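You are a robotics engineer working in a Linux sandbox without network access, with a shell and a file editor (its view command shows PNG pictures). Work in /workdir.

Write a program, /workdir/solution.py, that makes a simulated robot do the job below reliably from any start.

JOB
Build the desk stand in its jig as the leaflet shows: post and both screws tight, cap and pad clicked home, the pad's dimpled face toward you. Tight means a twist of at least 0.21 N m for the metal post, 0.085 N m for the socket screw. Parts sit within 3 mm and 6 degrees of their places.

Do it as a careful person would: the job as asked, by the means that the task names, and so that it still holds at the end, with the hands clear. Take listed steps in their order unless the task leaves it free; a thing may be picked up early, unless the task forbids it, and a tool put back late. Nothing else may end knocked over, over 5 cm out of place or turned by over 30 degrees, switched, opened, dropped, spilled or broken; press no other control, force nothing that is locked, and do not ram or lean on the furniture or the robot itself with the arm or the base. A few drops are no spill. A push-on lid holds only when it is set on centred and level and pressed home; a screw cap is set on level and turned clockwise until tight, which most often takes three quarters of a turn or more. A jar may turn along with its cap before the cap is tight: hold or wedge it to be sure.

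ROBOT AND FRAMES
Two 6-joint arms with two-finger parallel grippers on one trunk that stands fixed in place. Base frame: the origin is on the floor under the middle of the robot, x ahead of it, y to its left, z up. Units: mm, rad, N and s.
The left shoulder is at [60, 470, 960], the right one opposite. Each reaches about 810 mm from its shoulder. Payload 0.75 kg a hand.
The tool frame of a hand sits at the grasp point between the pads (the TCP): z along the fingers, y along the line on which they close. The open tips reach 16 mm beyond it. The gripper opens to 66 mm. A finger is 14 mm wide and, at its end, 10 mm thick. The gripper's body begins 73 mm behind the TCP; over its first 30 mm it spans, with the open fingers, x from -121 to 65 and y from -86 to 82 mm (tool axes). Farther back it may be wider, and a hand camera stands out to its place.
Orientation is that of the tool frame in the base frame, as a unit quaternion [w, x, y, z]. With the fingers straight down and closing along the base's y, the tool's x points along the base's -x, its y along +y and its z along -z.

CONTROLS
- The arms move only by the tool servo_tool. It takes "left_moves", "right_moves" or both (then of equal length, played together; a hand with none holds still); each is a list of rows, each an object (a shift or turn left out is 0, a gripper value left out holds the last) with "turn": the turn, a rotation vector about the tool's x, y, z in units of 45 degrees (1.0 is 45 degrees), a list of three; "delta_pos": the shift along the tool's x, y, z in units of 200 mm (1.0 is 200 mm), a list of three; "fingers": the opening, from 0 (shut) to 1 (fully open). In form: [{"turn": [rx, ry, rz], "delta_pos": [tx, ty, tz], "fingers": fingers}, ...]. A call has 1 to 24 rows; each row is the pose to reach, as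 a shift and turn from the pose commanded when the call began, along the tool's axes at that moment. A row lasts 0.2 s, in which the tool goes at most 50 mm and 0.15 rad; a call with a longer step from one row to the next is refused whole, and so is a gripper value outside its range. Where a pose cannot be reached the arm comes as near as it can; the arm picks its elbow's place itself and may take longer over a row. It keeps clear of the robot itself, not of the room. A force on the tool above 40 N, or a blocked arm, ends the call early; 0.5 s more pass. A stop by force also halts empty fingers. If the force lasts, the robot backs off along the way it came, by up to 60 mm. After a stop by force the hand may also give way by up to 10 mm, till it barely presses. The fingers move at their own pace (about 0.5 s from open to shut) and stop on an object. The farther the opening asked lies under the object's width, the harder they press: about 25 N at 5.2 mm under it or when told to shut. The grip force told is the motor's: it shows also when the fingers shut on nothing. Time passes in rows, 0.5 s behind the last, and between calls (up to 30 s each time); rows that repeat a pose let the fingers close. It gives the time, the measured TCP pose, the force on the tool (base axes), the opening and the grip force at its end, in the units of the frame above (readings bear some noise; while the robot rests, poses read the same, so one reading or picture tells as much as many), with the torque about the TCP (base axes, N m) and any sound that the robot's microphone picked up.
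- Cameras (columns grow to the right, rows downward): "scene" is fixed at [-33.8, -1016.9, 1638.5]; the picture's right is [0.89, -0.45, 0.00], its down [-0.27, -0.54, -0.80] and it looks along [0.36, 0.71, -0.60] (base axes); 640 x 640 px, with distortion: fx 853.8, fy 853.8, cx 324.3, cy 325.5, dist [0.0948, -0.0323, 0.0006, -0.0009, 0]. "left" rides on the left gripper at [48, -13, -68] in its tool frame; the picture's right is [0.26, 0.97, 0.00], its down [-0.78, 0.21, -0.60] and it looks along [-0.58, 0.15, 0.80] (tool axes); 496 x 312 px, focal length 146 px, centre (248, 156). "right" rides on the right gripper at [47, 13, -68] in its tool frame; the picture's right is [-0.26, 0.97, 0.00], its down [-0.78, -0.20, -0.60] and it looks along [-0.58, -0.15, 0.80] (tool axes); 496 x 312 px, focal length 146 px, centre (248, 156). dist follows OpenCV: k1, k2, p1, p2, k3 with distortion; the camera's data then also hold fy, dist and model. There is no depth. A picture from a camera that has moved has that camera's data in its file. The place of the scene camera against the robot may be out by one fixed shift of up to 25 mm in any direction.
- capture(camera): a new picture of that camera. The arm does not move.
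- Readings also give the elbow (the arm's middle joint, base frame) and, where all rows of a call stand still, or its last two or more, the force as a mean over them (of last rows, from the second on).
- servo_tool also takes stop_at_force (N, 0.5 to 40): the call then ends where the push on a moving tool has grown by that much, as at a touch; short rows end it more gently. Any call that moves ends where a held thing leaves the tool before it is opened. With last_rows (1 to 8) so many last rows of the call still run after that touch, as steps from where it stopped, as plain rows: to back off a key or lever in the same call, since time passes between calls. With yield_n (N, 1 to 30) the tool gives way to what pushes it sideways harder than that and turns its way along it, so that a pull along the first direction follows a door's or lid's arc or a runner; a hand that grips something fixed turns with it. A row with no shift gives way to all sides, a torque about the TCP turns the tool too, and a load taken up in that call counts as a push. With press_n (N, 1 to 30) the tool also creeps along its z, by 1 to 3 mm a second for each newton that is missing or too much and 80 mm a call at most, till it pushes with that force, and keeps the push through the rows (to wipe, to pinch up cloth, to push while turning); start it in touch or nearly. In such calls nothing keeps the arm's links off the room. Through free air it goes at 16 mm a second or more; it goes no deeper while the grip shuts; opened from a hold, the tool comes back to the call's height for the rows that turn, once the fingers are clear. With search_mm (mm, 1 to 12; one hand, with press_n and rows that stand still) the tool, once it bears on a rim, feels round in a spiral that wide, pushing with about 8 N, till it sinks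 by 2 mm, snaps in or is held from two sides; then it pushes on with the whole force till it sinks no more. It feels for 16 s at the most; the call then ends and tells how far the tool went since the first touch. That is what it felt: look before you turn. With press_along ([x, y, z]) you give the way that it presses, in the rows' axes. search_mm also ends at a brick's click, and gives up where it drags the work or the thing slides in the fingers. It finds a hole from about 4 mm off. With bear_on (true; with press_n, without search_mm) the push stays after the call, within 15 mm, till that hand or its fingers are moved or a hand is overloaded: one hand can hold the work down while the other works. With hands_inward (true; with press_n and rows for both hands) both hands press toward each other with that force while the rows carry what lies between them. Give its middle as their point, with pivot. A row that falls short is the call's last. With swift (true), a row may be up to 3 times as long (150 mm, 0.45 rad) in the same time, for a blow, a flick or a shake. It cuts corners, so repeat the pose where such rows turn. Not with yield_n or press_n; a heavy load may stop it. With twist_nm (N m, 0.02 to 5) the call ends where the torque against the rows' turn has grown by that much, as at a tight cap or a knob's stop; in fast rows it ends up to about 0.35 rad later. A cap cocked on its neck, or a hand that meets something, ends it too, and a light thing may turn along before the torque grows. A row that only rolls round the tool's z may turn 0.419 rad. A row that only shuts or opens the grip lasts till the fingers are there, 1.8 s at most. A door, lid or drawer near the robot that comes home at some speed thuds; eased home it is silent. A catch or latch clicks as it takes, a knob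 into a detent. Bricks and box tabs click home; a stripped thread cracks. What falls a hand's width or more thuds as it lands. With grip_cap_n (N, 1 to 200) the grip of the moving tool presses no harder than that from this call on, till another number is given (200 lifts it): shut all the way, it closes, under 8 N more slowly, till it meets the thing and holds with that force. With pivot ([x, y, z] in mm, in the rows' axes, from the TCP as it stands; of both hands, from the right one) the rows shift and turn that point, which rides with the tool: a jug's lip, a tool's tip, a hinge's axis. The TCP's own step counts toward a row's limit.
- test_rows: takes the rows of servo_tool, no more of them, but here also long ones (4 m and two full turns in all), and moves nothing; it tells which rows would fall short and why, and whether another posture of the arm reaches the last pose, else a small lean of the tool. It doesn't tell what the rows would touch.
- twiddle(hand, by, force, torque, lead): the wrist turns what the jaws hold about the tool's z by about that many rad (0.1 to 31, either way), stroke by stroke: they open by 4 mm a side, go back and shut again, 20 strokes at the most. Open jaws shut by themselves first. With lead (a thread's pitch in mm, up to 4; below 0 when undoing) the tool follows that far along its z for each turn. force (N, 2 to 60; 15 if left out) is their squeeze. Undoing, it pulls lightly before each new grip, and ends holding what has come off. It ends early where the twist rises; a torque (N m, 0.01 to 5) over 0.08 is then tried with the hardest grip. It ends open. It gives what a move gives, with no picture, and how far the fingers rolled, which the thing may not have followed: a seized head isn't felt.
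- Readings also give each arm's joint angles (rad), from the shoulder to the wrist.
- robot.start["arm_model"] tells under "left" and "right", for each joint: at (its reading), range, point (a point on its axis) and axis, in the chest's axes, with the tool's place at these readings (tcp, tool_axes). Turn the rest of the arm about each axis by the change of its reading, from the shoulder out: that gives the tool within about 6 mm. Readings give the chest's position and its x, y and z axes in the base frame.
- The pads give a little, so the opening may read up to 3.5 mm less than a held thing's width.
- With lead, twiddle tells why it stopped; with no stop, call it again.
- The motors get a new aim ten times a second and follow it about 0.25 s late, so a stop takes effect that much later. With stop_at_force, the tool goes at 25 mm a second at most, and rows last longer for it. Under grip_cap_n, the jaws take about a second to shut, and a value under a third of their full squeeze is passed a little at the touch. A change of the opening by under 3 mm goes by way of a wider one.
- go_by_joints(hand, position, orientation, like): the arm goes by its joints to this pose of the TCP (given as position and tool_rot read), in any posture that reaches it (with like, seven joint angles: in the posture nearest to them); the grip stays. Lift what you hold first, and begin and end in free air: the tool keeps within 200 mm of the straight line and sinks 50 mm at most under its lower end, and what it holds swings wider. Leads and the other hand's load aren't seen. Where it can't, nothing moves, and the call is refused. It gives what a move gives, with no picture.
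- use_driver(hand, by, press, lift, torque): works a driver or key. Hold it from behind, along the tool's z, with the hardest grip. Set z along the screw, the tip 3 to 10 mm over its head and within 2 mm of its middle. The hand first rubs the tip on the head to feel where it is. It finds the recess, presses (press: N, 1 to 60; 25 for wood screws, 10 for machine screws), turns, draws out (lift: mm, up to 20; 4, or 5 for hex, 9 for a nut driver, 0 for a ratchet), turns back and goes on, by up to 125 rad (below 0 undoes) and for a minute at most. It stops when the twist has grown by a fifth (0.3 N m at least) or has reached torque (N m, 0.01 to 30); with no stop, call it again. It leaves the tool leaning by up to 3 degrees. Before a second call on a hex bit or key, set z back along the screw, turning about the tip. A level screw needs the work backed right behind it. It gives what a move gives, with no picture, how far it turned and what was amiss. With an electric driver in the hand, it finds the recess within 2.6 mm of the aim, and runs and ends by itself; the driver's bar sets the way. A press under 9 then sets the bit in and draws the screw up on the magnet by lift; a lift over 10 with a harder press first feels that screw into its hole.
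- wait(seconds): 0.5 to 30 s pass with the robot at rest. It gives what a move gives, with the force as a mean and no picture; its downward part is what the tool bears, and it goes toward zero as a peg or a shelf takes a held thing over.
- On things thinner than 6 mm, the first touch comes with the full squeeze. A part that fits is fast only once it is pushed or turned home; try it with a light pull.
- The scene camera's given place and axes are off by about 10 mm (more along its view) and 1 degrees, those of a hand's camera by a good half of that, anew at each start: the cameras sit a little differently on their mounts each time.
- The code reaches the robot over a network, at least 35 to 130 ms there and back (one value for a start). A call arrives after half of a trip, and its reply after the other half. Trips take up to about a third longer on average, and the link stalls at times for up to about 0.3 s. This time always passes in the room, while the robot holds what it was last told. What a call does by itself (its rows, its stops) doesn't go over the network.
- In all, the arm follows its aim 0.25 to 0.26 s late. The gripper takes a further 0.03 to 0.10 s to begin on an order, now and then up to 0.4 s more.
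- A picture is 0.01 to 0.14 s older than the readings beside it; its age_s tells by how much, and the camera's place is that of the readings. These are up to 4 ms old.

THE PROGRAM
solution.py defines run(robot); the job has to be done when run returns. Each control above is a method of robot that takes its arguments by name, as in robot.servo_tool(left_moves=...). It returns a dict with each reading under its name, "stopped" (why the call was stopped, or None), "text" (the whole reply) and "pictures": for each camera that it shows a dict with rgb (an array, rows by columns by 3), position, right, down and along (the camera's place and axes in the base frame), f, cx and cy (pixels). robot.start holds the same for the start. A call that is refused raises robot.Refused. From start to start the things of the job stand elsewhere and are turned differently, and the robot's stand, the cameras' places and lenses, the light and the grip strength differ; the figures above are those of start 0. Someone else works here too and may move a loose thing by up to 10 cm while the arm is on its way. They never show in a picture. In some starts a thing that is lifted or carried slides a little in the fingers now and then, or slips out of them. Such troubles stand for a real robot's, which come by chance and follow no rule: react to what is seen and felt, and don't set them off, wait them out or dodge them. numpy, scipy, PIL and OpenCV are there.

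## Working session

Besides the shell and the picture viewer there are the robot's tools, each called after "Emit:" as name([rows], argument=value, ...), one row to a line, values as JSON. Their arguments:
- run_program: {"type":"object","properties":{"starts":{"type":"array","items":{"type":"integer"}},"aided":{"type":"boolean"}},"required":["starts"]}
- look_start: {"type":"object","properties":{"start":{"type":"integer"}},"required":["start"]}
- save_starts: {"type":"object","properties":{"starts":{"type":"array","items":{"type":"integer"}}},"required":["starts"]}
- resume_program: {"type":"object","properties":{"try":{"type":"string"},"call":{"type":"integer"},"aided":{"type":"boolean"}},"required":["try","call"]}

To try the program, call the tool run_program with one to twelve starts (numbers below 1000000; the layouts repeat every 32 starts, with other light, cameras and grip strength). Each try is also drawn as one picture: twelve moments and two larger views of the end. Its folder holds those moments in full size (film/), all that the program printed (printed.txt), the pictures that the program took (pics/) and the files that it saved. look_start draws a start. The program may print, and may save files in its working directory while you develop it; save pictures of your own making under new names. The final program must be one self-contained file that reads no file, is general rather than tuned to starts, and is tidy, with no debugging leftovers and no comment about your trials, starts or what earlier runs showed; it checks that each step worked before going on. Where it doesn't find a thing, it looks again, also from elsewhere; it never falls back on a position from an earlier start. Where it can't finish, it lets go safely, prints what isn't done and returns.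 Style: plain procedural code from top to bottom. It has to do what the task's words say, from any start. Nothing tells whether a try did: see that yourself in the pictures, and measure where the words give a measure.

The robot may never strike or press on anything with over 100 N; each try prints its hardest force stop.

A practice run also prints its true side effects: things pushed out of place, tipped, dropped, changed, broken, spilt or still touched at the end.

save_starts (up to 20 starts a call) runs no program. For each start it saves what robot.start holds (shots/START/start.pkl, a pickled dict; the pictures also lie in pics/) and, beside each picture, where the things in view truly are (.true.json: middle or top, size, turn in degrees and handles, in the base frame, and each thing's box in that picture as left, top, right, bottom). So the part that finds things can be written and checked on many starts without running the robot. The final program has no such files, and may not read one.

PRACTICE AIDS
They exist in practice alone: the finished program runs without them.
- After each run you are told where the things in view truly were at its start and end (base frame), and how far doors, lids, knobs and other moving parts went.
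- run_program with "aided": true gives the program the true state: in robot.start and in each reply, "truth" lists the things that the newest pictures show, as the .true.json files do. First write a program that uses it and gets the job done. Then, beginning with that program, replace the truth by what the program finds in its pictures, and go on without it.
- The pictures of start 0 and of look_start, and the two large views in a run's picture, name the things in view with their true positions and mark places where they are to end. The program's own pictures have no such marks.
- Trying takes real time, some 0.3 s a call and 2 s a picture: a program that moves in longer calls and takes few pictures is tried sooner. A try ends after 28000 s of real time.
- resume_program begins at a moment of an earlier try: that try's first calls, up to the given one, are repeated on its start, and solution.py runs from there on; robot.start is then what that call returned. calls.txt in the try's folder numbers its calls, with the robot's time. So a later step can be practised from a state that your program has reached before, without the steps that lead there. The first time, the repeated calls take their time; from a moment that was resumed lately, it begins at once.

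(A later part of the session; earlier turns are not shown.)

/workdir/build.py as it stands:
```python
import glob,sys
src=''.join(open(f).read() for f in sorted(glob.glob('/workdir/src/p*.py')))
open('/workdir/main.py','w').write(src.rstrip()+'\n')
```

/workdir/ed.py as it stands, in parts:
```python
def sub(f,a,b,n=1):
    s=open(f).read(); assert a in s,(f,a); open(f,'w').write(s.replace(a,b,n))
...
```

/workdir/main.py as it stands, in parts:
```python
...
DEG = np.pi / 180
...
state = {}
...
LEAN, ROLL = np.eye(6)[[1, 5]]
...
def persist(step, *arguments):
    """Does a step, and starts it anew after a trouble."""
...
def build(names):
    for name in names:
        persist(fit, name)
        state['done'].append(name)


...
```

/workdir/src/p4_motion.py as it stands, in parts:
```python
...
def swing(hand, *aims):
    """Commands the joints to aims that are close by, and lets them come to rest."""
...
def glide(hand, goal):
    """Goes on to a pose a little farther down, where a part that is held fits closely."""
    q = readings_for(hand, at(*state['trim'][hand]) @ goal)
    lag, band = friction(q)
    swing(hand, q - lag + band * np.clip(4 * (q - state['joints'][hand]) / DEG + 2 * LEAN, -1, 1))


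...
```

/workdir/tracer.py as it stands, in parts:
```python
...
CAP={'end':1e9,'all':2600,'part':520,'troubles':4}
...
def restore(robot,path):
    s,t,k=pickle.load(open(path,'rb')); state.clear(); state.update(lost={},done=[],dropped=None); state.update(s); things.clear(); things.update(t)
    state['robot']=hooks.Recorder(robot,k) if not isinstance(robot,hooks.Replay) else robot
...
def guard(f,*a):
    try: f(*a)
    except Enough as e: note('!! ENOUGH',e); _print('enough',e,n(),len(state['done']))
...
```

```bash
cd /workdir; cat src/p5*.py src/p7*.py
```

```text
# ---------------------------------------------------------------- finding

CELL = 2.
GROUNDS = TABLE + np.array([0, 3, 8])
BENCH = (230, 810, -590, 430)
# Where the hands look from: x, y, heading and tilt in degrees.
STATIONS = {
    'right': [(340, -430, 0, 0), (340, -240, -20, 0), (340, -120, 30, 0), (340, 0, 0, 0), (440, -10, 35, 15), (440, -130, -10, 15),
              (520, -130, 20, 30), (440, -280, 20, 15), (540, -280, -15, 30), (640, -350, -25, 18), (650, -480, 25, 18),
              (550, -450, 0, 30), (440, -450, -20, 15)],
    'left': [(340, 340, 0, 0), (340, 190, 20, 0), (340, 60, -30, 0), (340, -30, 0, 0), (440, 0, -35, 15), (520, 50, -20, 30),
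             (440, 130, 10, 15), (540, 180, 15, 30), (550, 330, 0, 30), (440, 320, -10, 15)]}
ANY_WAY = np.arange(0, 360, 7.5) * DEG
ACROSS = np.arange(-130, -49, 2.) * DEG
# How the tones (mat, dark, unlike all round it, and a constant) speak for a thing: on its top and round its foot.
TONES = dict.fromkeys(('foot', 'dome', 'sleeve', 'collar', 'cap', 'holder', 'pad'), ((0, 1, 0, 0), (0, -1, 0, 0)))
TONES.update(dict.fromkeys(FIXTURES, ((-1, -1, 0, 1), (1, 0, 0, -1))))
TONES.update(dict.fromkeys(('post', 'weight', 'nylon', 'cup'), ((-1, -1, 0, 1), (0, -1, 0, 0))))
TONES.update(arm=((-1, 0, 0, 1), (1, 0, 0, -1)), screw=((0, 0, 3, 0), (0, -1, -1, 0)))


def recall(view):
    """Sets the arm's readings back to those of an earlier view and gives the camera's pose."""
    set_joints(view['hand'], view['joints'])
    return locate_camera(view['hand'])[0]


def tones_of(view):
    """For each pixel: how much it is mat, dark, and a small spot unlike its surroundings."""
    colour = cv2.GaussianBlur(view['rgb'].astype(np.float32), (0, 0), .6)
    green = (colour[..., 1] - colour[..., 0]) / (colour[..., 1] + 15)
    mat = view['free'] & (green > .25) & (colour[..., 1] > 70)
    mat_green, mat_light = (np.median(green[mat]), np.median(colour[mat, 1])) if mat.sum() > 300 else (.5, 160)
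    dark = np.clip((.8 - colour[..., 1] / mat_light) / .25, 0, 1)
    usual = cv2.medianBlur(view['rgb'], 21)
    odd = np.clip(4 * abs(colour - usual).max(2) / (usual[..., 1] + mat_light / 4), 0, 1).astype(np.float32)
    ends = [np.round(10 * np.array([np.cos(a), np.sin(a)])).astype(int) for a in np.arange(0, 180, 11.25) * DEG]
    strokes = [cv2.line(np.zeros((21, 21), np.uint8), (10 - end).tolist(), (10 + end).tolist(), 1) for end in ends]
    spot = odd - np.max([cv2.morphologyEx(odd, cv2.MORPH_OPEN, stroke) for stroke in strokes], axis=0)
    return np.dstack([np.clip(2 * green / mat_green - .6, 0, 1) * (1 - dark), dark, spot * (usual[..., 1] > .6 * mat_light),
                      view['free']]).astype(np.float32)


def unexplained(view):
    """The view with its camera's pose, the plates passing for mat, and what stands up from the ground blanked out."""
    camera, tones, shown = recall(view), tones_of(view), np.ones(view['free'].shape, np.float32)

    def paint(image, name, solid, value):
        ahead = apply(invert(camera) @ pose_of(name), edge_points([solid[:8] + (True,)], FREE * UP, 4.)[0])
        if (ahead[:, 2] > 15).any():
            cv2.fillConvexPoly(image, cv2.convexHull(project(view, ahead[ahead[:, 2] > 15]).round().astype(np.int32)), value)
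        return image

    for name in FIXTURES if 'rack' in things else ():
        tones[..., 0] = paint(tones[..., 0].copy(), name, SHAPES[name][0], 1)
    for name in things:
        for solid in SHAPES[kind_of(name)][name in FIXTURES:]:
            paint(shown, name, solid, 0)
    shown = cv2.erode(shown, np.ones((3, 3)))
    tones[..., 3] *= shown
    return dict(view, camera=camera, edges=view['edges'] * shown[..., None], tones=tones)


def plan_views(views, box, blur):
    views = [unexplained(view) for view in views]
    return functools.cache(lambda height: plan_view(views, height, box, blur))


def plan_view(views, height, box, blur):
    """The views' edges, as doubled angles, and their colour, laid on a level plane and averaged."""
    xs, ys = np.arange(box[0], box[1], CELL), np.arange(box[2], box[3], CELL)
    grid = np.dstack([*np.meshgrid(xs, ys, indexing='ij'), np.full((len(xs), len(ys)), height)]).astype(np.float32)
    edges, tones, cover = 0, 0, 1e-3
    for view in views:
        camera = view['camera']
        rows, columns = np.nonzero(view['edges'].any(2))
        double = view['edges'][rows, columns] @ [1, 1j]
        angle = np.angle(double) / 2
        ends = []
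        for shift in (0, 1):
            pixels = np.c_[columns - shift * np.sin(angle), rows + shift * np.cos(angle)]
            rays = np.c_[(pixels - view['centre']) / view['f'], np.ones(len(rows))] @ camera[:3, :3].T
            ends.append((camera[:2, 3] + rays[:, :2] * (camera[2, 3] - height) / np.maximum(-rays[:, 2:], .05)) @ [1, 1j])
        way = ends[1] - ends[0]
        i, j = ((ends[0].real - box[0]) / CELL).round().astype(int), ((ends[0].imag - box[2]) / CELL).round().astype(int)
        on = (i >= 0) & (i < len(xs)) & (j >= 0) & (j < len(ys))
        marks = (abs(double) * way ** 2 / (abs(way) * CELL + 1e-9))[on]
        laid = np.dstack([np.bincount((i * len(ys) + j)[on], part, grid.size // 3).reshape(grid.shape[:2])
                          for part in (marks.real, marks.imag)]).astype(np.float32)
        ahead = apply(invert(camera).astype(np.float32), grid)
        shown = cv2.remap(view['tones'], *project(view, ahead).astype(np.float32).transpose(2, 0, 1), cv2.INTER_LINEAR)
        weight = shown[..., 3:] * (np.clip((camera[2, 3] - height) / np.linalg.norm(ahead, axis=2), 0, 1) ** 4)[..., None]
        edges, tones, cover = edges + weight * widened(laid, blur / CELL), tones + weight * shown[..., :3], cover + weight
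    return (edges / (cover + .1)).astype(np.float32), (tones / (cover + [0, 0, .15])).astype(np.float32)


@functools.cache
def template(kind):
    """What a kind of thing shows in plan views: level edges with their weights, points on its top, points round its foot."""
    solids, (middle, radius) = SHAPES[kind], BALL[kind]
    points, ways = edge_points(solids, (0, 0, FREE), max(2., radius / 9))
    points, ways = points[ways[:, 2] == 0], ways[ways[:, 2] == 0] @ [1, 1j, 0]
    eyes = [np.array([150 * np.cos(a), 150 * np.sin(a), 300]) for a in np.arange(6) * 60 * DEG]
    weights = np.mean([~hidden(solids, points, eye, -.15) for eye in eyes], axis=0) ** 2
    span = np.linspace(-radius - 7, radius + 7, 41)
    floor = np.c_[np.repeat(span, 41) + middle[0], np.tile(span, 41) + middle[1], np.zeros(41 * 41)]
    tops = np.vstack([floor[clearance([s], floor + (s[4] - 1.2) * UP) < -1] + s[4] * UP for s in solids if s[8]])
    tops = tops[~hidden(solids, tops, FREE * UP, -.15)]
    away = clearance([s[:3] + (-FREE, FREE) + s[5:] for s in solids], floor)
    around = floor[(away > 3) & (away < 5 + radius / 12)]
    keep = weights > .1
    return points[keep], ways[keep], weights[keep] / weights[keep].sum(), tops[::len(tops) // 25 + 1], around[::len(around) // 25 + 1]


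def sightings(kind, plans, box, yaws, base=TABLE, count=4):
    """The free places in a box where a kind of thing fits the plan views best: (merit, pose)."""
    points, ways, weights, tops, around = template(kind)
    border = int(2 * BALL[kind][1] / CELL) + 8
    shape = plans(base)[0].shape[:2]
    padded = {}

    def add(merit, points, yaw, layer, shares):
        cells = (points @ rot_z(yaw).T / CELL).round().astype(int) + border
        for (i, j, _), height, share in zip(cells, np.round((base + points[:, 2]) / 3) * 3, np.broadcast_to(shares, len(points))):
            if (height, layer) not in padded:
                edges, tones = plans(height)
                image = edges[..., layer] if layer < 2 else tones @ np.float32(TONES[kind][layer - 2][:3]) + TONES[kind][layer - 2][3]
                padded[height, layer] = cv2.copyMakeBorder(np.ascontiguousarray(image), *[border] * 4, cv2.BORDER_CONSTANT)
            cv2.scaleAdd(padded[height, layer][i:i + shape[0], j:j + shape[1]], share, merit, merit)

    best, best_yaw = np.full(shape, -1, np.float32), np.zeros(shape)
    for yaw in yaws:
        merit = np.zeros(shape, np.float32)
        double = weights * (ways * np.exp(1j * yaw)) ** 2
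        add(merit, points, yaw, 0, double.real)
        add(merit, points, yaw, 1, double.imag)
        add(merit, tops, yaw, 2, .3 / len(tops))
        add(merit, around, yaw, 3, .3 / len(around))
        best_yaw[merit > best] = yaw
        best = np.maximum(best, merit)
    best[cv2.blur(plans(TABLE)[1][..., 0], (border, border)) < .15] = -1
    found, cross = [], 4 * np.vstack([np.eye(3), -np.eye(3)])
    for _ in range(80):
        i, j = np.unravel_index(best.argmax(), shape)
        pose = at(box[0] + i * CELL, box[2] + j * CELL, base, best_yaw[i, j])
        if any(ground(point) == base for point in apply(pose, cross)) and room_round(apply(pose, footprint(kind))).min() > -2:
            found.append((best[i, j], pose))
        cv2.circle(best, (int(j), int(i)), 7, -1, -1)
        if len(found) == count:
            break
    return found


def ground(point):
    """The height of the table or of the plate that lies at a point."""
    for name in FIXTURES:
        plate = SHAPES[name][0]
        if name in things and clearance([plate], apply(invert(pose_of(name)), point) * [1, 1, 0]) <= 0:
            return TABLE + plate[4]
    return TABLE


@functools.cache
def footprint(kind):
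    """Points low on a thing, in its middle and round its side, that must stay clear of other things."""
    points = np.vstack([edge_points([s[:8] + (True,) for s in SHAPES[kind]], FREE * UP, 4.)[0], np.zeros(3)])
    return np.c_[points[:, :2], np.maximum(points[:, 2], 2.5 if kind in FIXTURES else 9)]


def refine(views, names, least=.3):
    for view in views:
        recall(view)
        for name in names:
            track(view, name, least)


def find_jig(views):
    box, found = (230, 620, -400, 220), []
    for view in views:
        if view['middling']:
            found += [(*best, recall(view)) for best in sightings('jig', plan_views([view], box, 5), box, ACROSS[::2], count=1)]
    _, pose, camera = max(found, key=lambda best: best[0])
    put('jig', None, pose, spread(20, .1, .1, 5))
    refine(sorted(views, key=lambda view: np.linalg.norm(recall(view)[:2, 3] - camera[:2, 3])), ['jig'], .35)


def find_leaflet(mat):
    cells, found = np.dstack(np.mgrid[-125:126, -125:126, :1][..., 0]) * CELL, []
    for yaw in np.arange(-105, -74) * DEG:
        local = cells @ rot_z(yaw)
        away = clearance([block(0, 50, -1, 1, 420, 100)], local)
        inside, rim = away < 0, (away > 0) & (away < 12) & (local[..., 1] < 30)
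        merit = cv2.filter2D(mat, -1, rim / rim.sum() - inside / inside.sum())
        i, j = np.unravel_index(merit.argmax(), merit.shape)
        found.append((merit[i, j], at(BENCH[0] + i * CELL, BENCH[2] + j * CELL, TABLE, yaw)))
    state['leaflet'] = max(found, key=lambda best: best[0])[1]


def backing(name, pose, views):
    """How well the nearest views bear out a part at a pose."""
    middle, radius = BALL[kind_of(name)]
    cov = np.diag(spread(2.5, .1, .1, 0 if kind_of(name) in ROUND else 5) ** 2)
    supports = []
    for view in sorted(views, key=lambda view: np.linalg.norm(recall(view)[:3, 3] - pose[:3, 3])):
        found = match(view, recall(view), name, pose, cov)
        supports += [found['support']] if found else []
        if len(supports) == 4:
            break
    return sum(supports) / max(len(supports), 2)


def likely_poses(name, views, plans, box):
    """Where the views show a loose part, from the best place on."""
    kind = kind_of(name)
    things.pop(name, None)
    counts = (10, 3, 5) if kind == 'screw' else (4,)
    found = [best for base, count in zip(GROUNDS, counts)
             for best in sightings(kind, plans, box, [0] if kind in ROUND else ANY_WAY, base, count)]
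    return sorted(((merit + 1.5 * backing(name, pose, views), pose) for merit, pose in found), key=lambda best: -best[0])


def put_loose(name, pose):
    put(name, None, pose, spread(3, .1, .1, 0 if kind_of(name) in ROUND else 6))


def tour(hand, stations, height=975):
    park(OTHER[hand])
    views = []
    for x, y, heading, tilt in stations:
        T = within_reach(hand, tool_pose((x, y, height), heading * DEG, tilt * DEG), 584)
        if joints_allow(hand, T) and arm_room(hand, [T], OPENING)[0] > 8:
            travel(hand, T, gap=OPENING)
            views.append(dict(snapshot(hand), middling=x < 400 and abs(y) < 130))
    return views


def survey(views):
    find_jig(views)
    plans = plan_views(views, BENCH, 2.5)
    find_leaflet(plans(TABLE)[1][..., 0])
    for name in FIXTURES[1:]:
        put(name, None, sightings(name, plans, BENCH, ACROSS, count=1)[0][1], spread(4, .1, .1, 2))
    refine(views, FIXTURES, .35)
    put('pad', 'rack', at(z=9), spread(1.5, .3, 1, 1.5))
    for k, number in enumerate('12'):
        put('weight' + number, 'tray', at(-47.5 + 95 * k, 0, 16), spread(.6, .2, .1, 0))
        put('nylon' + number, 'board', at(BOARD_POSTS[k], 0, 16), spread(.4, .2, .1, 0))
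        put('cup' + number, 'board', at(BOARD_POSTS[k + 2], 0, 16), spread(.5, .2, .1, 0))
    plans = plan_views(views, BENCH, 2)
    for name in ('dome', 'foot', 'sleeve', 'post', 'collar', 'cap', 'arm', 'holder'):
        for merit, pose in likely_poses(name, views, plans, BENCH)[:1]:
            put_loose(name, pose)
    refine(views, list(things))
    plans = plan_views(views, BENCH, 1.6)
    screws = likely_poses('screw1', views, plans, BENCH)
    state['mat'] = plans(TABLE)[1][..., 0]
    take_reply(state['reply'])
    return [pose for merit, pose in screws]


# ---------------------------------------------------------------- the job

def seen_close(name, pose, height=0.):
    """Looks closely at a place where a part seems to be. Keeps it there only if it is."""
    put_loose(name, pose)
    loosen(name, spread(0, height, height, 0))
    way = best_way(name, efforts(name, pose, 25), np.zeros((len(HANDS), *grips_on(kind_of(name))[2].shape)), True)
    if way['cost'] >= FREE / 2 or not approach(name, way):
        del things[name]
    return name in things


def is_over_seat(name, point):
    return SEATS[name][0] in ('jig', *state['built']) and np.hypot(*(point - seat_of(name)[:3, 3])[:2]) < 12


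def find_again(name):
    """Looks for a part round where it last was, then over the whole bench."""
    x, y, _ = middle = state['lost'].pop(name, at(450, -80, TABLE))[:3, 3]
    if state['dropped'] == name:
        state['dropped'], origin = None, state['origin'][1]
        caught = [seat_of(name) @ at(z=z) for z in (SEATS[name][3], 2)] if is_over_seat(name, middle) else []
        if any(seen_close(name, pose, 2.5) for pose in caught) or (np.hypot(*(origin[:3, 3] - middle)[:2]) < 30 and seen_close(name, origin)):
            return
    hand = min(HANDS, key=lambda hand: np.linalg.norm(middle - SHOULDER[hand]))
    out = np.arctan2(y - SHOULDER[hand][1], x - SHOULDER[hand][0])
    ring = [(x - 90 * np.cos(a), y - 90 * np.sin(a), a / DEG, 10) for a in out + np.array([-80, -30, 30, 80]) * DEG]
    near = (max(x - 140, BENCH[0]), x + 140, y - 140, y + 140)
    whole = [(hand, [(x + 25, y - 30, heading + 25, tilt) for x, y, heading, tilt in STATIONS[hand]]) for hand in HANDS]
    views = []
    for box, rounds in ((near, [(hand, ring)]), (BENCH, whole)):
        for hand, stations in rounds:
            views += tour(hand, stations, 965 if box is near else 990)
        poses = likely_poses(name, views, plan_views(views, box, 1.8), box) if views else []
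        take_reply(state['reply'])
        if any(seen_close(name, pose) for merit, pose in poses[:4]):
            return
    raise RuntimeError('the ' + name + ' is not to be seen')


def take(name, aside=False):
    """Gets a part into a hand that can fit it, by way of a free spot where that is needed, or only sets it aside."""
    for attempt in range(6):
        if name not in things:
            find_again(name)
        way, spot = plan_carry(name, attempt < 2, aside)
        if not approach(name, way):
            lose(name, False)
            continue
        pick(name, way)
        if spot is not None:
            set_down(name, way, spot)
        if spot is None or aside:
            return way
    raise RuntimeError('the ' + name + ' could not be taken')


def slid_home(name):
    """Looks whether a part that left the fingers over its seat has found the way down by itself."""
    if state['dropped'] != name or not is_over_seat(name, state['lost'][name][:3, 3]):
        return False
    if not is_seated(name, state['origin'][0]['hand'], state['lost'][name], .42):
        del things[name]
    return name in things


def fit(name):
    if name not in state['built'] and not slid_home(name):
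        way = take(name)
        hand, kind = way['hand'], kind_of(name)
        for _ in range(2):
            bring(name, way)
            if enter(name, hand) and (kind in SMALL or (press_home if kind in ('cap', 'pad') else lower)(name, hand)):
                break
        else:
            raise RuntimeError('the ' + name + ' did not go home')
        if not let_go(name, way):
            lose(name, True)
            raise RuntimeError('the ' + name + ' is not on its seat')
    state['built'] += [name] * (name not in state['built'])
    if name in THREADS:
        tighten(name)


def back_off():
    """Puts a held part back where it was, and lifts the hands clear."""
    for hand in HANDS:
        if held_by(hand):
            set_down(held_by(hand), *state['origin'])
        elif arm_room(hand, [pose_of(hand)], gap_of(hand))[0] < 15:
            open_and_rise(hand, gap_of(hand) - 8)


def persist(step, *arguments):
    """Does a step, and starts it anew after a trouble."""
    for attempt in range(4):
        try:
            if attempt:
                back_off()
            return step(*arguments)
        except (RuntimeError, state['robot'].Refused) as trouble:
            print('Trouble:', trouble)
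    raise RuntimeError('gave up')


def find_all():
    places = iter(survey([view for hand in HANDS for view in tour(hand, STATIONS[hand])])[:7])
    for name in ('screw1', 'screw2'):
        any(seen_close(name, pose) for pose in places if room_round(apply(pose, footprint('screw'))).min() > -2)


def clear_jig():
    for name in ('screw1', 'screw2'):
        if name not in things:
            find_again(name)
        x, y, _ = apply(invert(pose_of('jig')), pose_of(name)[:3, 3])
        if np.hypot(x, y) < 68 or (0 < x < 125 and abs(y) < 30):
            take(name, aside=True)


def build(names):
    for name in names:
        persist(fit, name)
        state['done'].append(name)


def withdraw():
    back_off()
    for hand in HANDS:
        park(hand)


def run(robot):
    begin(robot)
    for hand in HANDS:
        seat_camera(view_from(hand, robot.start['pictures'][hand]))
    try:
        persist(find_all)
        persist(clear_jig)
        build(SEATS)
    except RuntimeError:
        print('Not done:', ', '.join(name for name in SEATS if name not in state['done']))
    try:
        persist(withdraw)
    except RuntimeError:
        print('Not done: the hands are not back at the sides')
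```

```bash
cd /workdir; cat hooks.py; cat > /tmp/sol_smoke.py <<'E'
import sys,os; os.environ['OPENBLAS_NUM_THREADS']='1'; sys.path.insert(0,'/workdir')
import main as M, hooks
import tracer as tr
def run(robot):
    tr.restore(robot,'/workdir/runs/038_start0/ck_find_all.pkl')
    tr.CAP['troubles']=40
    M.state['reply']['time']=0
    def f():
        M.persist(M.clear_jig)
        M.build(M.SEATS)
        M.persist(M.withdraw)
    tr.guard(f)
E
cp /tmp/sol_smoke.py solution.py; timeout 550 python smoke.py 5000 1500; tail -5 /tmp/smoke/trace.txt
```

```text
"""dev only: records calls, replays them offline"""
import pickle, os, json, cv2, numpy as np
from PIL import Image
class Refused(Exception): pass
class Recorder:
    def __init__(s,robot,first=0):
        s.robot=robot; s.start=robot.start; s.Refused=robot.Refused; s.n=first; s.file=open('log.pkl','wb'); s.truth=robot.start.get('truth')
        s.dump('start',{},robot.start)
    def dump(s,name,k,r):
        if r is not None:
            r=dict(r)
            if r.get('pictures') and name!='start': r['pictures']={c:dict(p,rgb=None,png=cv2.imencode('.png',p['rgb'],[cv2.IMWRITE_PNG_COMPRESSION,1])[1]) for c,p in r['pictures'].items()}
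        pickle.dump((s.n,name,k,r),s.file); s.file.flush()
    def __getattr__(s,name):
        def call(**k):
            s.n+=1
            try: r=getattr(s.robot,name)(**k)
            except s.Refused as e:
                s.dump(name,k,{'refused':str(e)}); raise
            if r.get('truth'): s.truth=r['truth']
            s.dump(name,k,r); return r
        return call
def read_log(folder):
    out=[]
    with open(folder+'/log.pkl','rb') as f:
        while True:
            try: out.append(pickle.load(f))
            except EOFError: return out
def with_rgb(folder,n,r):
    r=dict(r)
    if r.get('pictures'):
        r['pictures']={c:(p if p['rgb'] is not None else dict(p,rgb=cv2.imdecode(p['png'],1))) for c,p in r['pictures'].items()}
    return r
class Diverged(BaseException): pass
class Replay:
    Refused=Refused
    def __init__(s,folder,after=None):
        s.folder=folder; s.log=read_log(folder); s.start=s.log[0][3]; s.i=0; s.n=s.log[0][0]; s.truth=s.start.get('truth')
        if after is not None: s.i=[l[0] for l in s.log].index(after); s.n=after
    def __getattr__(s,name):
        def call(**k):
            s.i+=1
            if s.i>=len(s.log) or s.log[s.i][1]!=name: raise Diverged(s.n)
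            s.n,_,_,r=s.log[s.i]
            if 'refused' in r: raise Refused(r['refused'])
            if r.get('truth'): s.truth=r['truth']
            return with_rgb(s.folder,s.n,r)
        return call
[353] Trouble: the collar did not go home
[420] Trouble: the collar did not go home
[487] Trouble: the collar did not go home
[554] Trouble: the collar did not go home
 12 s
[553] servo_tool  snap F [0, 0, 0] gap 42 (-0.7 -2.5 7.5)
[553] (-0.5 -1.4 7.5) wiggle 7.0: 0.1 (-0.7 -2.5 7.5)
[554]   look r collar:0.60 in(4.1 -0.0 20.2) lean(0.1 0.9) (-0.7 -2.5 7.5)
[554] lower collar False  (-0.7 -2.5 7.5) gap 42.0 
[554] !! Trouble: the collar did not go homeTraceback (most recent call last):
  File "/workdir/tracer.py", line 29, in <lambda>
    g=getattr(M,name); setattr(M,name,lambda *a,**k: f(g,*a,**k))
                                                     ~^^^^^^^^^^
  File "/workdir/tracer.py", line 107, in _
    r=g(step,*a); save(a[0] if a else step.__name__); return r
  File "/workdir/main.py", line 1788, in persist
    raise RuntimeError('gave up')
RuntimeError: gave up
```

```bash
cd /workdir; grep -n "PLAN collar" /tmp/smoke/trace.txt | head -2; awk '/PLAN collar/{c++} c==1' /tmp/smoke/trace.txt | grep -v "servo_tool  snap\|go_by_joints  snap\|wait  snap" | cut -c1-170 | head -50
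```

```text
326:[302] PLAN collar right cost 2.4 tilt 6 w 42 
419:[370] PLAN collar right cost 2.3 tilt 6 w 42 
[302] PLAN collar right cost 2.4 tilt 6 w 42 
[305]   look r collar:0.60
[307]   look r collar:0.60
[307] approach collar True 0.60 
[309]   look r collar:0.60
[312]   settle 1 (0.0 0.0 0.0) trim (0.0 -0.0 -0.0) stretch 351
[315]   look r collar:0.60 in(4.1 0.0 20.2) lean(-0.0 -0.0) 
[315] pick collar    gap 42.0 
[317]   look r collar:0.60 in(4.1 0.0 20.2) lean(-0.1 0.0) (-0.0 0.0 55.0)
[319]   look r collar:0.60 in(4.1 0.0 20.2) lean(-0.1 0.0) (-0.1 0.1 39.0)
[319] bring collar   (-0.1 0.1 39.0) gap 42.0 
[319] CK collar_hover 0 7
[322]   settle 1 (-0.0 0.0 0.0) trim (0.0 -0.0 -0.0) stretch 561
[323]   look r collar:0.60 in(4.1 0.0 20.2) lean(-0.1 0.0) (0.2 0.3 34.0)
[323] (-0.1 0.1 39.0) lined (0.2 0.3 34.0)
s3:3.3 [327] enter collar True  (-0.4 -0.5 24.7) gap 42.0 
[329] glide (-0.3 -0.3 7.6)
[332] (-0.3 -0.3 7.6) wiggle 4.2: 0.1 (-0.5 -1.4 7.5)
[333] (-0.5 -1.4 7.5) wiggle 7.0: 0.1 (-0.7 -2.5 7.4)
[334]   look r collar:0.60 in(4.1 0.0 20.2) lean(0.1 0.9) (-0.7 -2.5 7.4)
[334] lower collar False  (-0.7 -2.5 7.4) gap 42.0 
[336]   look r collar:0.60 in(4.1 0.0 20.2) lean(-0.1 0.0) (0.0 -0.0 55.0)
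[338]   look r collar:0.60 in(4.1 0.0 20.2) lean(-0.1 0.0) (-0.0 0.0 39.0)
[338] bring collar   (-0.0 0.0 39.0) gap 42.0 
[338] CK collar_hover 0 7
[341]   settle 1 (-0.0 0.0 0.0) trim (0.0 -0.0 -0.0) stretch 561
[342]   look r collar:0.60 in(4.1 0.0 20.2) lean(-0.1 0.0) (0.2 0.2 34.0)
[342] (-0.0 0.0 39.0) lined (0.2 0.2 34.0)
s3:3.3 [346] enter collar True  (-0.4 -0.5 24.7) gap 42.0 
[348] glide (-0.3 -0.3 7.6)
[351] (-0.3 -0.3 7.6) wiggle 4.2: 0.1 (-0.5 -1.4 7.5)
[352] (-0.5 -1.4 7.5) wiggle 7.0: 0.1 (-0.7 -2.5 7.4)
[353]   look r collar:0.60 in(4.1 0.0 20.2) lean(0.1 0.9) (-0.7 -2.5 7.4)
[353] lower collar False  (-0.7 -2.5 7.4) gap 42.0 
[353] !! Trouble: the collar did not go home
[355]   look r collar:0.60 in(4.1 0.0 20.2) lean(0.0 -0.0) 
[359]   settle 1 (0.0 0.0 -0.0) trim (0.0 -0.0 -0.0) stretch 351
[370]   look r collar:0.60
[370] set_down collar    
```

```bash
cd /workdir; awk '/PLAN collar/{c++} c==1' /tmp/smoke/trace.txt | cut -c1-170 | sed -n '24,42p'
```

```text
[320] go_by_joints  snap F [0, 0, 0] gap 42 (-0.1 0.1 39.0)
[321] go_by_joints  snap F [0, 0, 0] gap 42 (-0.1 0.1 39.0)
[322] wait  snap F [0, 0, 0] gap 42 (0.2 0.3 34.0)
[322]   settle 1 (-0.0 0.0 0.0) trim (0.0 -0.0 -0.0) stretch 561
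[323]   look r collar:0.60 in(4.1 0.0 20.2) lean(-0.1 0.0) (0.2 0.3 34.0)
[323] (-0.1 0.1 39.0) lined (0.2 0.3 34.0)
[324] go_by_joints  snap F [0, 0, 0] gap 42 (0.2 0.3 34.0)
[325] wait  snap F [0, 0, 0] gap 42 (-0.2 -0.2 28.0)
s6:6.0 [326] go_by_joints  snap F [0, 0, 0] gap 42 (-0.2 -0.2 28.0)
[327] wait  snap F [0, 0, 0] gap 42 (-0.4 -0.5 24.7)
s3:3.3 [327] enter collar True  (-0.4 -0.5 24.7) gap 42.0 
[328] go_by_joints  snap F [0, 0, 0] gap 42 (-0.4 -0.5 24.7)
[329] wait  snap F [0, 0, 0] gap 42 (-0.3 -0.3 7.6)
[329] glide (-0.3 -0.3 7.6)
[330] go_by_joints  snap F [0, 0, 0] gap 42 (-0.3 -0.3 7.6)
[331] wait  snap F [0, 0, 0] gap 42 (-0.3 -0.3 7.6)
s6:0.0 [332] servo_tool  snap F [0, 0, 0] gap 42 (-0.5 -1.4 7.5)
[332] (-0.3 -0.3 7.6) wiggle 4.2: 0.1 (-0.5 -1.4 7.5)
[333] servo_tool  snap F [0, 0, 0] gap 42 (-0.7 -2.5 7.4)
```

```bash
cd /workdir; cat ed.py; cat > e3.py <<'E'
from ed import *
sub(m,"""    swing(hand, q - lag + band * np.clip(4 * (q - state['joints'][hand]) / DEG + 2 * LEAN, -1, 1))""",
"""    edge = np.clip(4 * (q - state['joints'][hand]) / DEG, -1, 1)
    swing(hand, q - lag + band * edge, q - lag + band * np.maximum(edge, 2 * LEAN - 1))""")
E
python e3.py; python build.py; timeout 550 python smoke.py 5000 1500; grep -v " snap F" /tmp/smoke/trace.txt | tail -5 | cut -c1-200
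```

```text
def sub(f,a,b,n=1):
    s=open(f).read(); assert a in s,(f,a); open(f,'w').write(s.replace(a,b,n))
def cut(f,a,b,new):
    s=open(f).read(); i=s.index(a); j=s.index(b,i) if b else len(s); open(f,'w').write(s[:i]+new+s[j:])
g,k,v,m,f,h,j=['src/p%d_%s.py'%(i+1,n) for i,n in enumerate('geometry filter sight motion finding handling job'.split())]
[747] Trouble: the screw1 did not come tight
[1162] Trouble: the screw2 did not come tight
 27 s
[1228] press_home pad True  (-0.0 -0.0 5.8) gap 8.0 
[1231]   look r pad:0.60
[1231] let_go pad True 0.60 lie(0.0 0.0 0.0 -0.0 0.0 -0.0)  
[1231] CK pad 0 27
[1234] CK withdraw 0 27
```

```bash
cd /workdir; cp sol_full.py solution.py; ls runs | tail -3; df -h /workdir | tail -1
```

```text
038_start1
038_start2
038_start3
/dev/vda        252G  2.5G   79G   4% /
```

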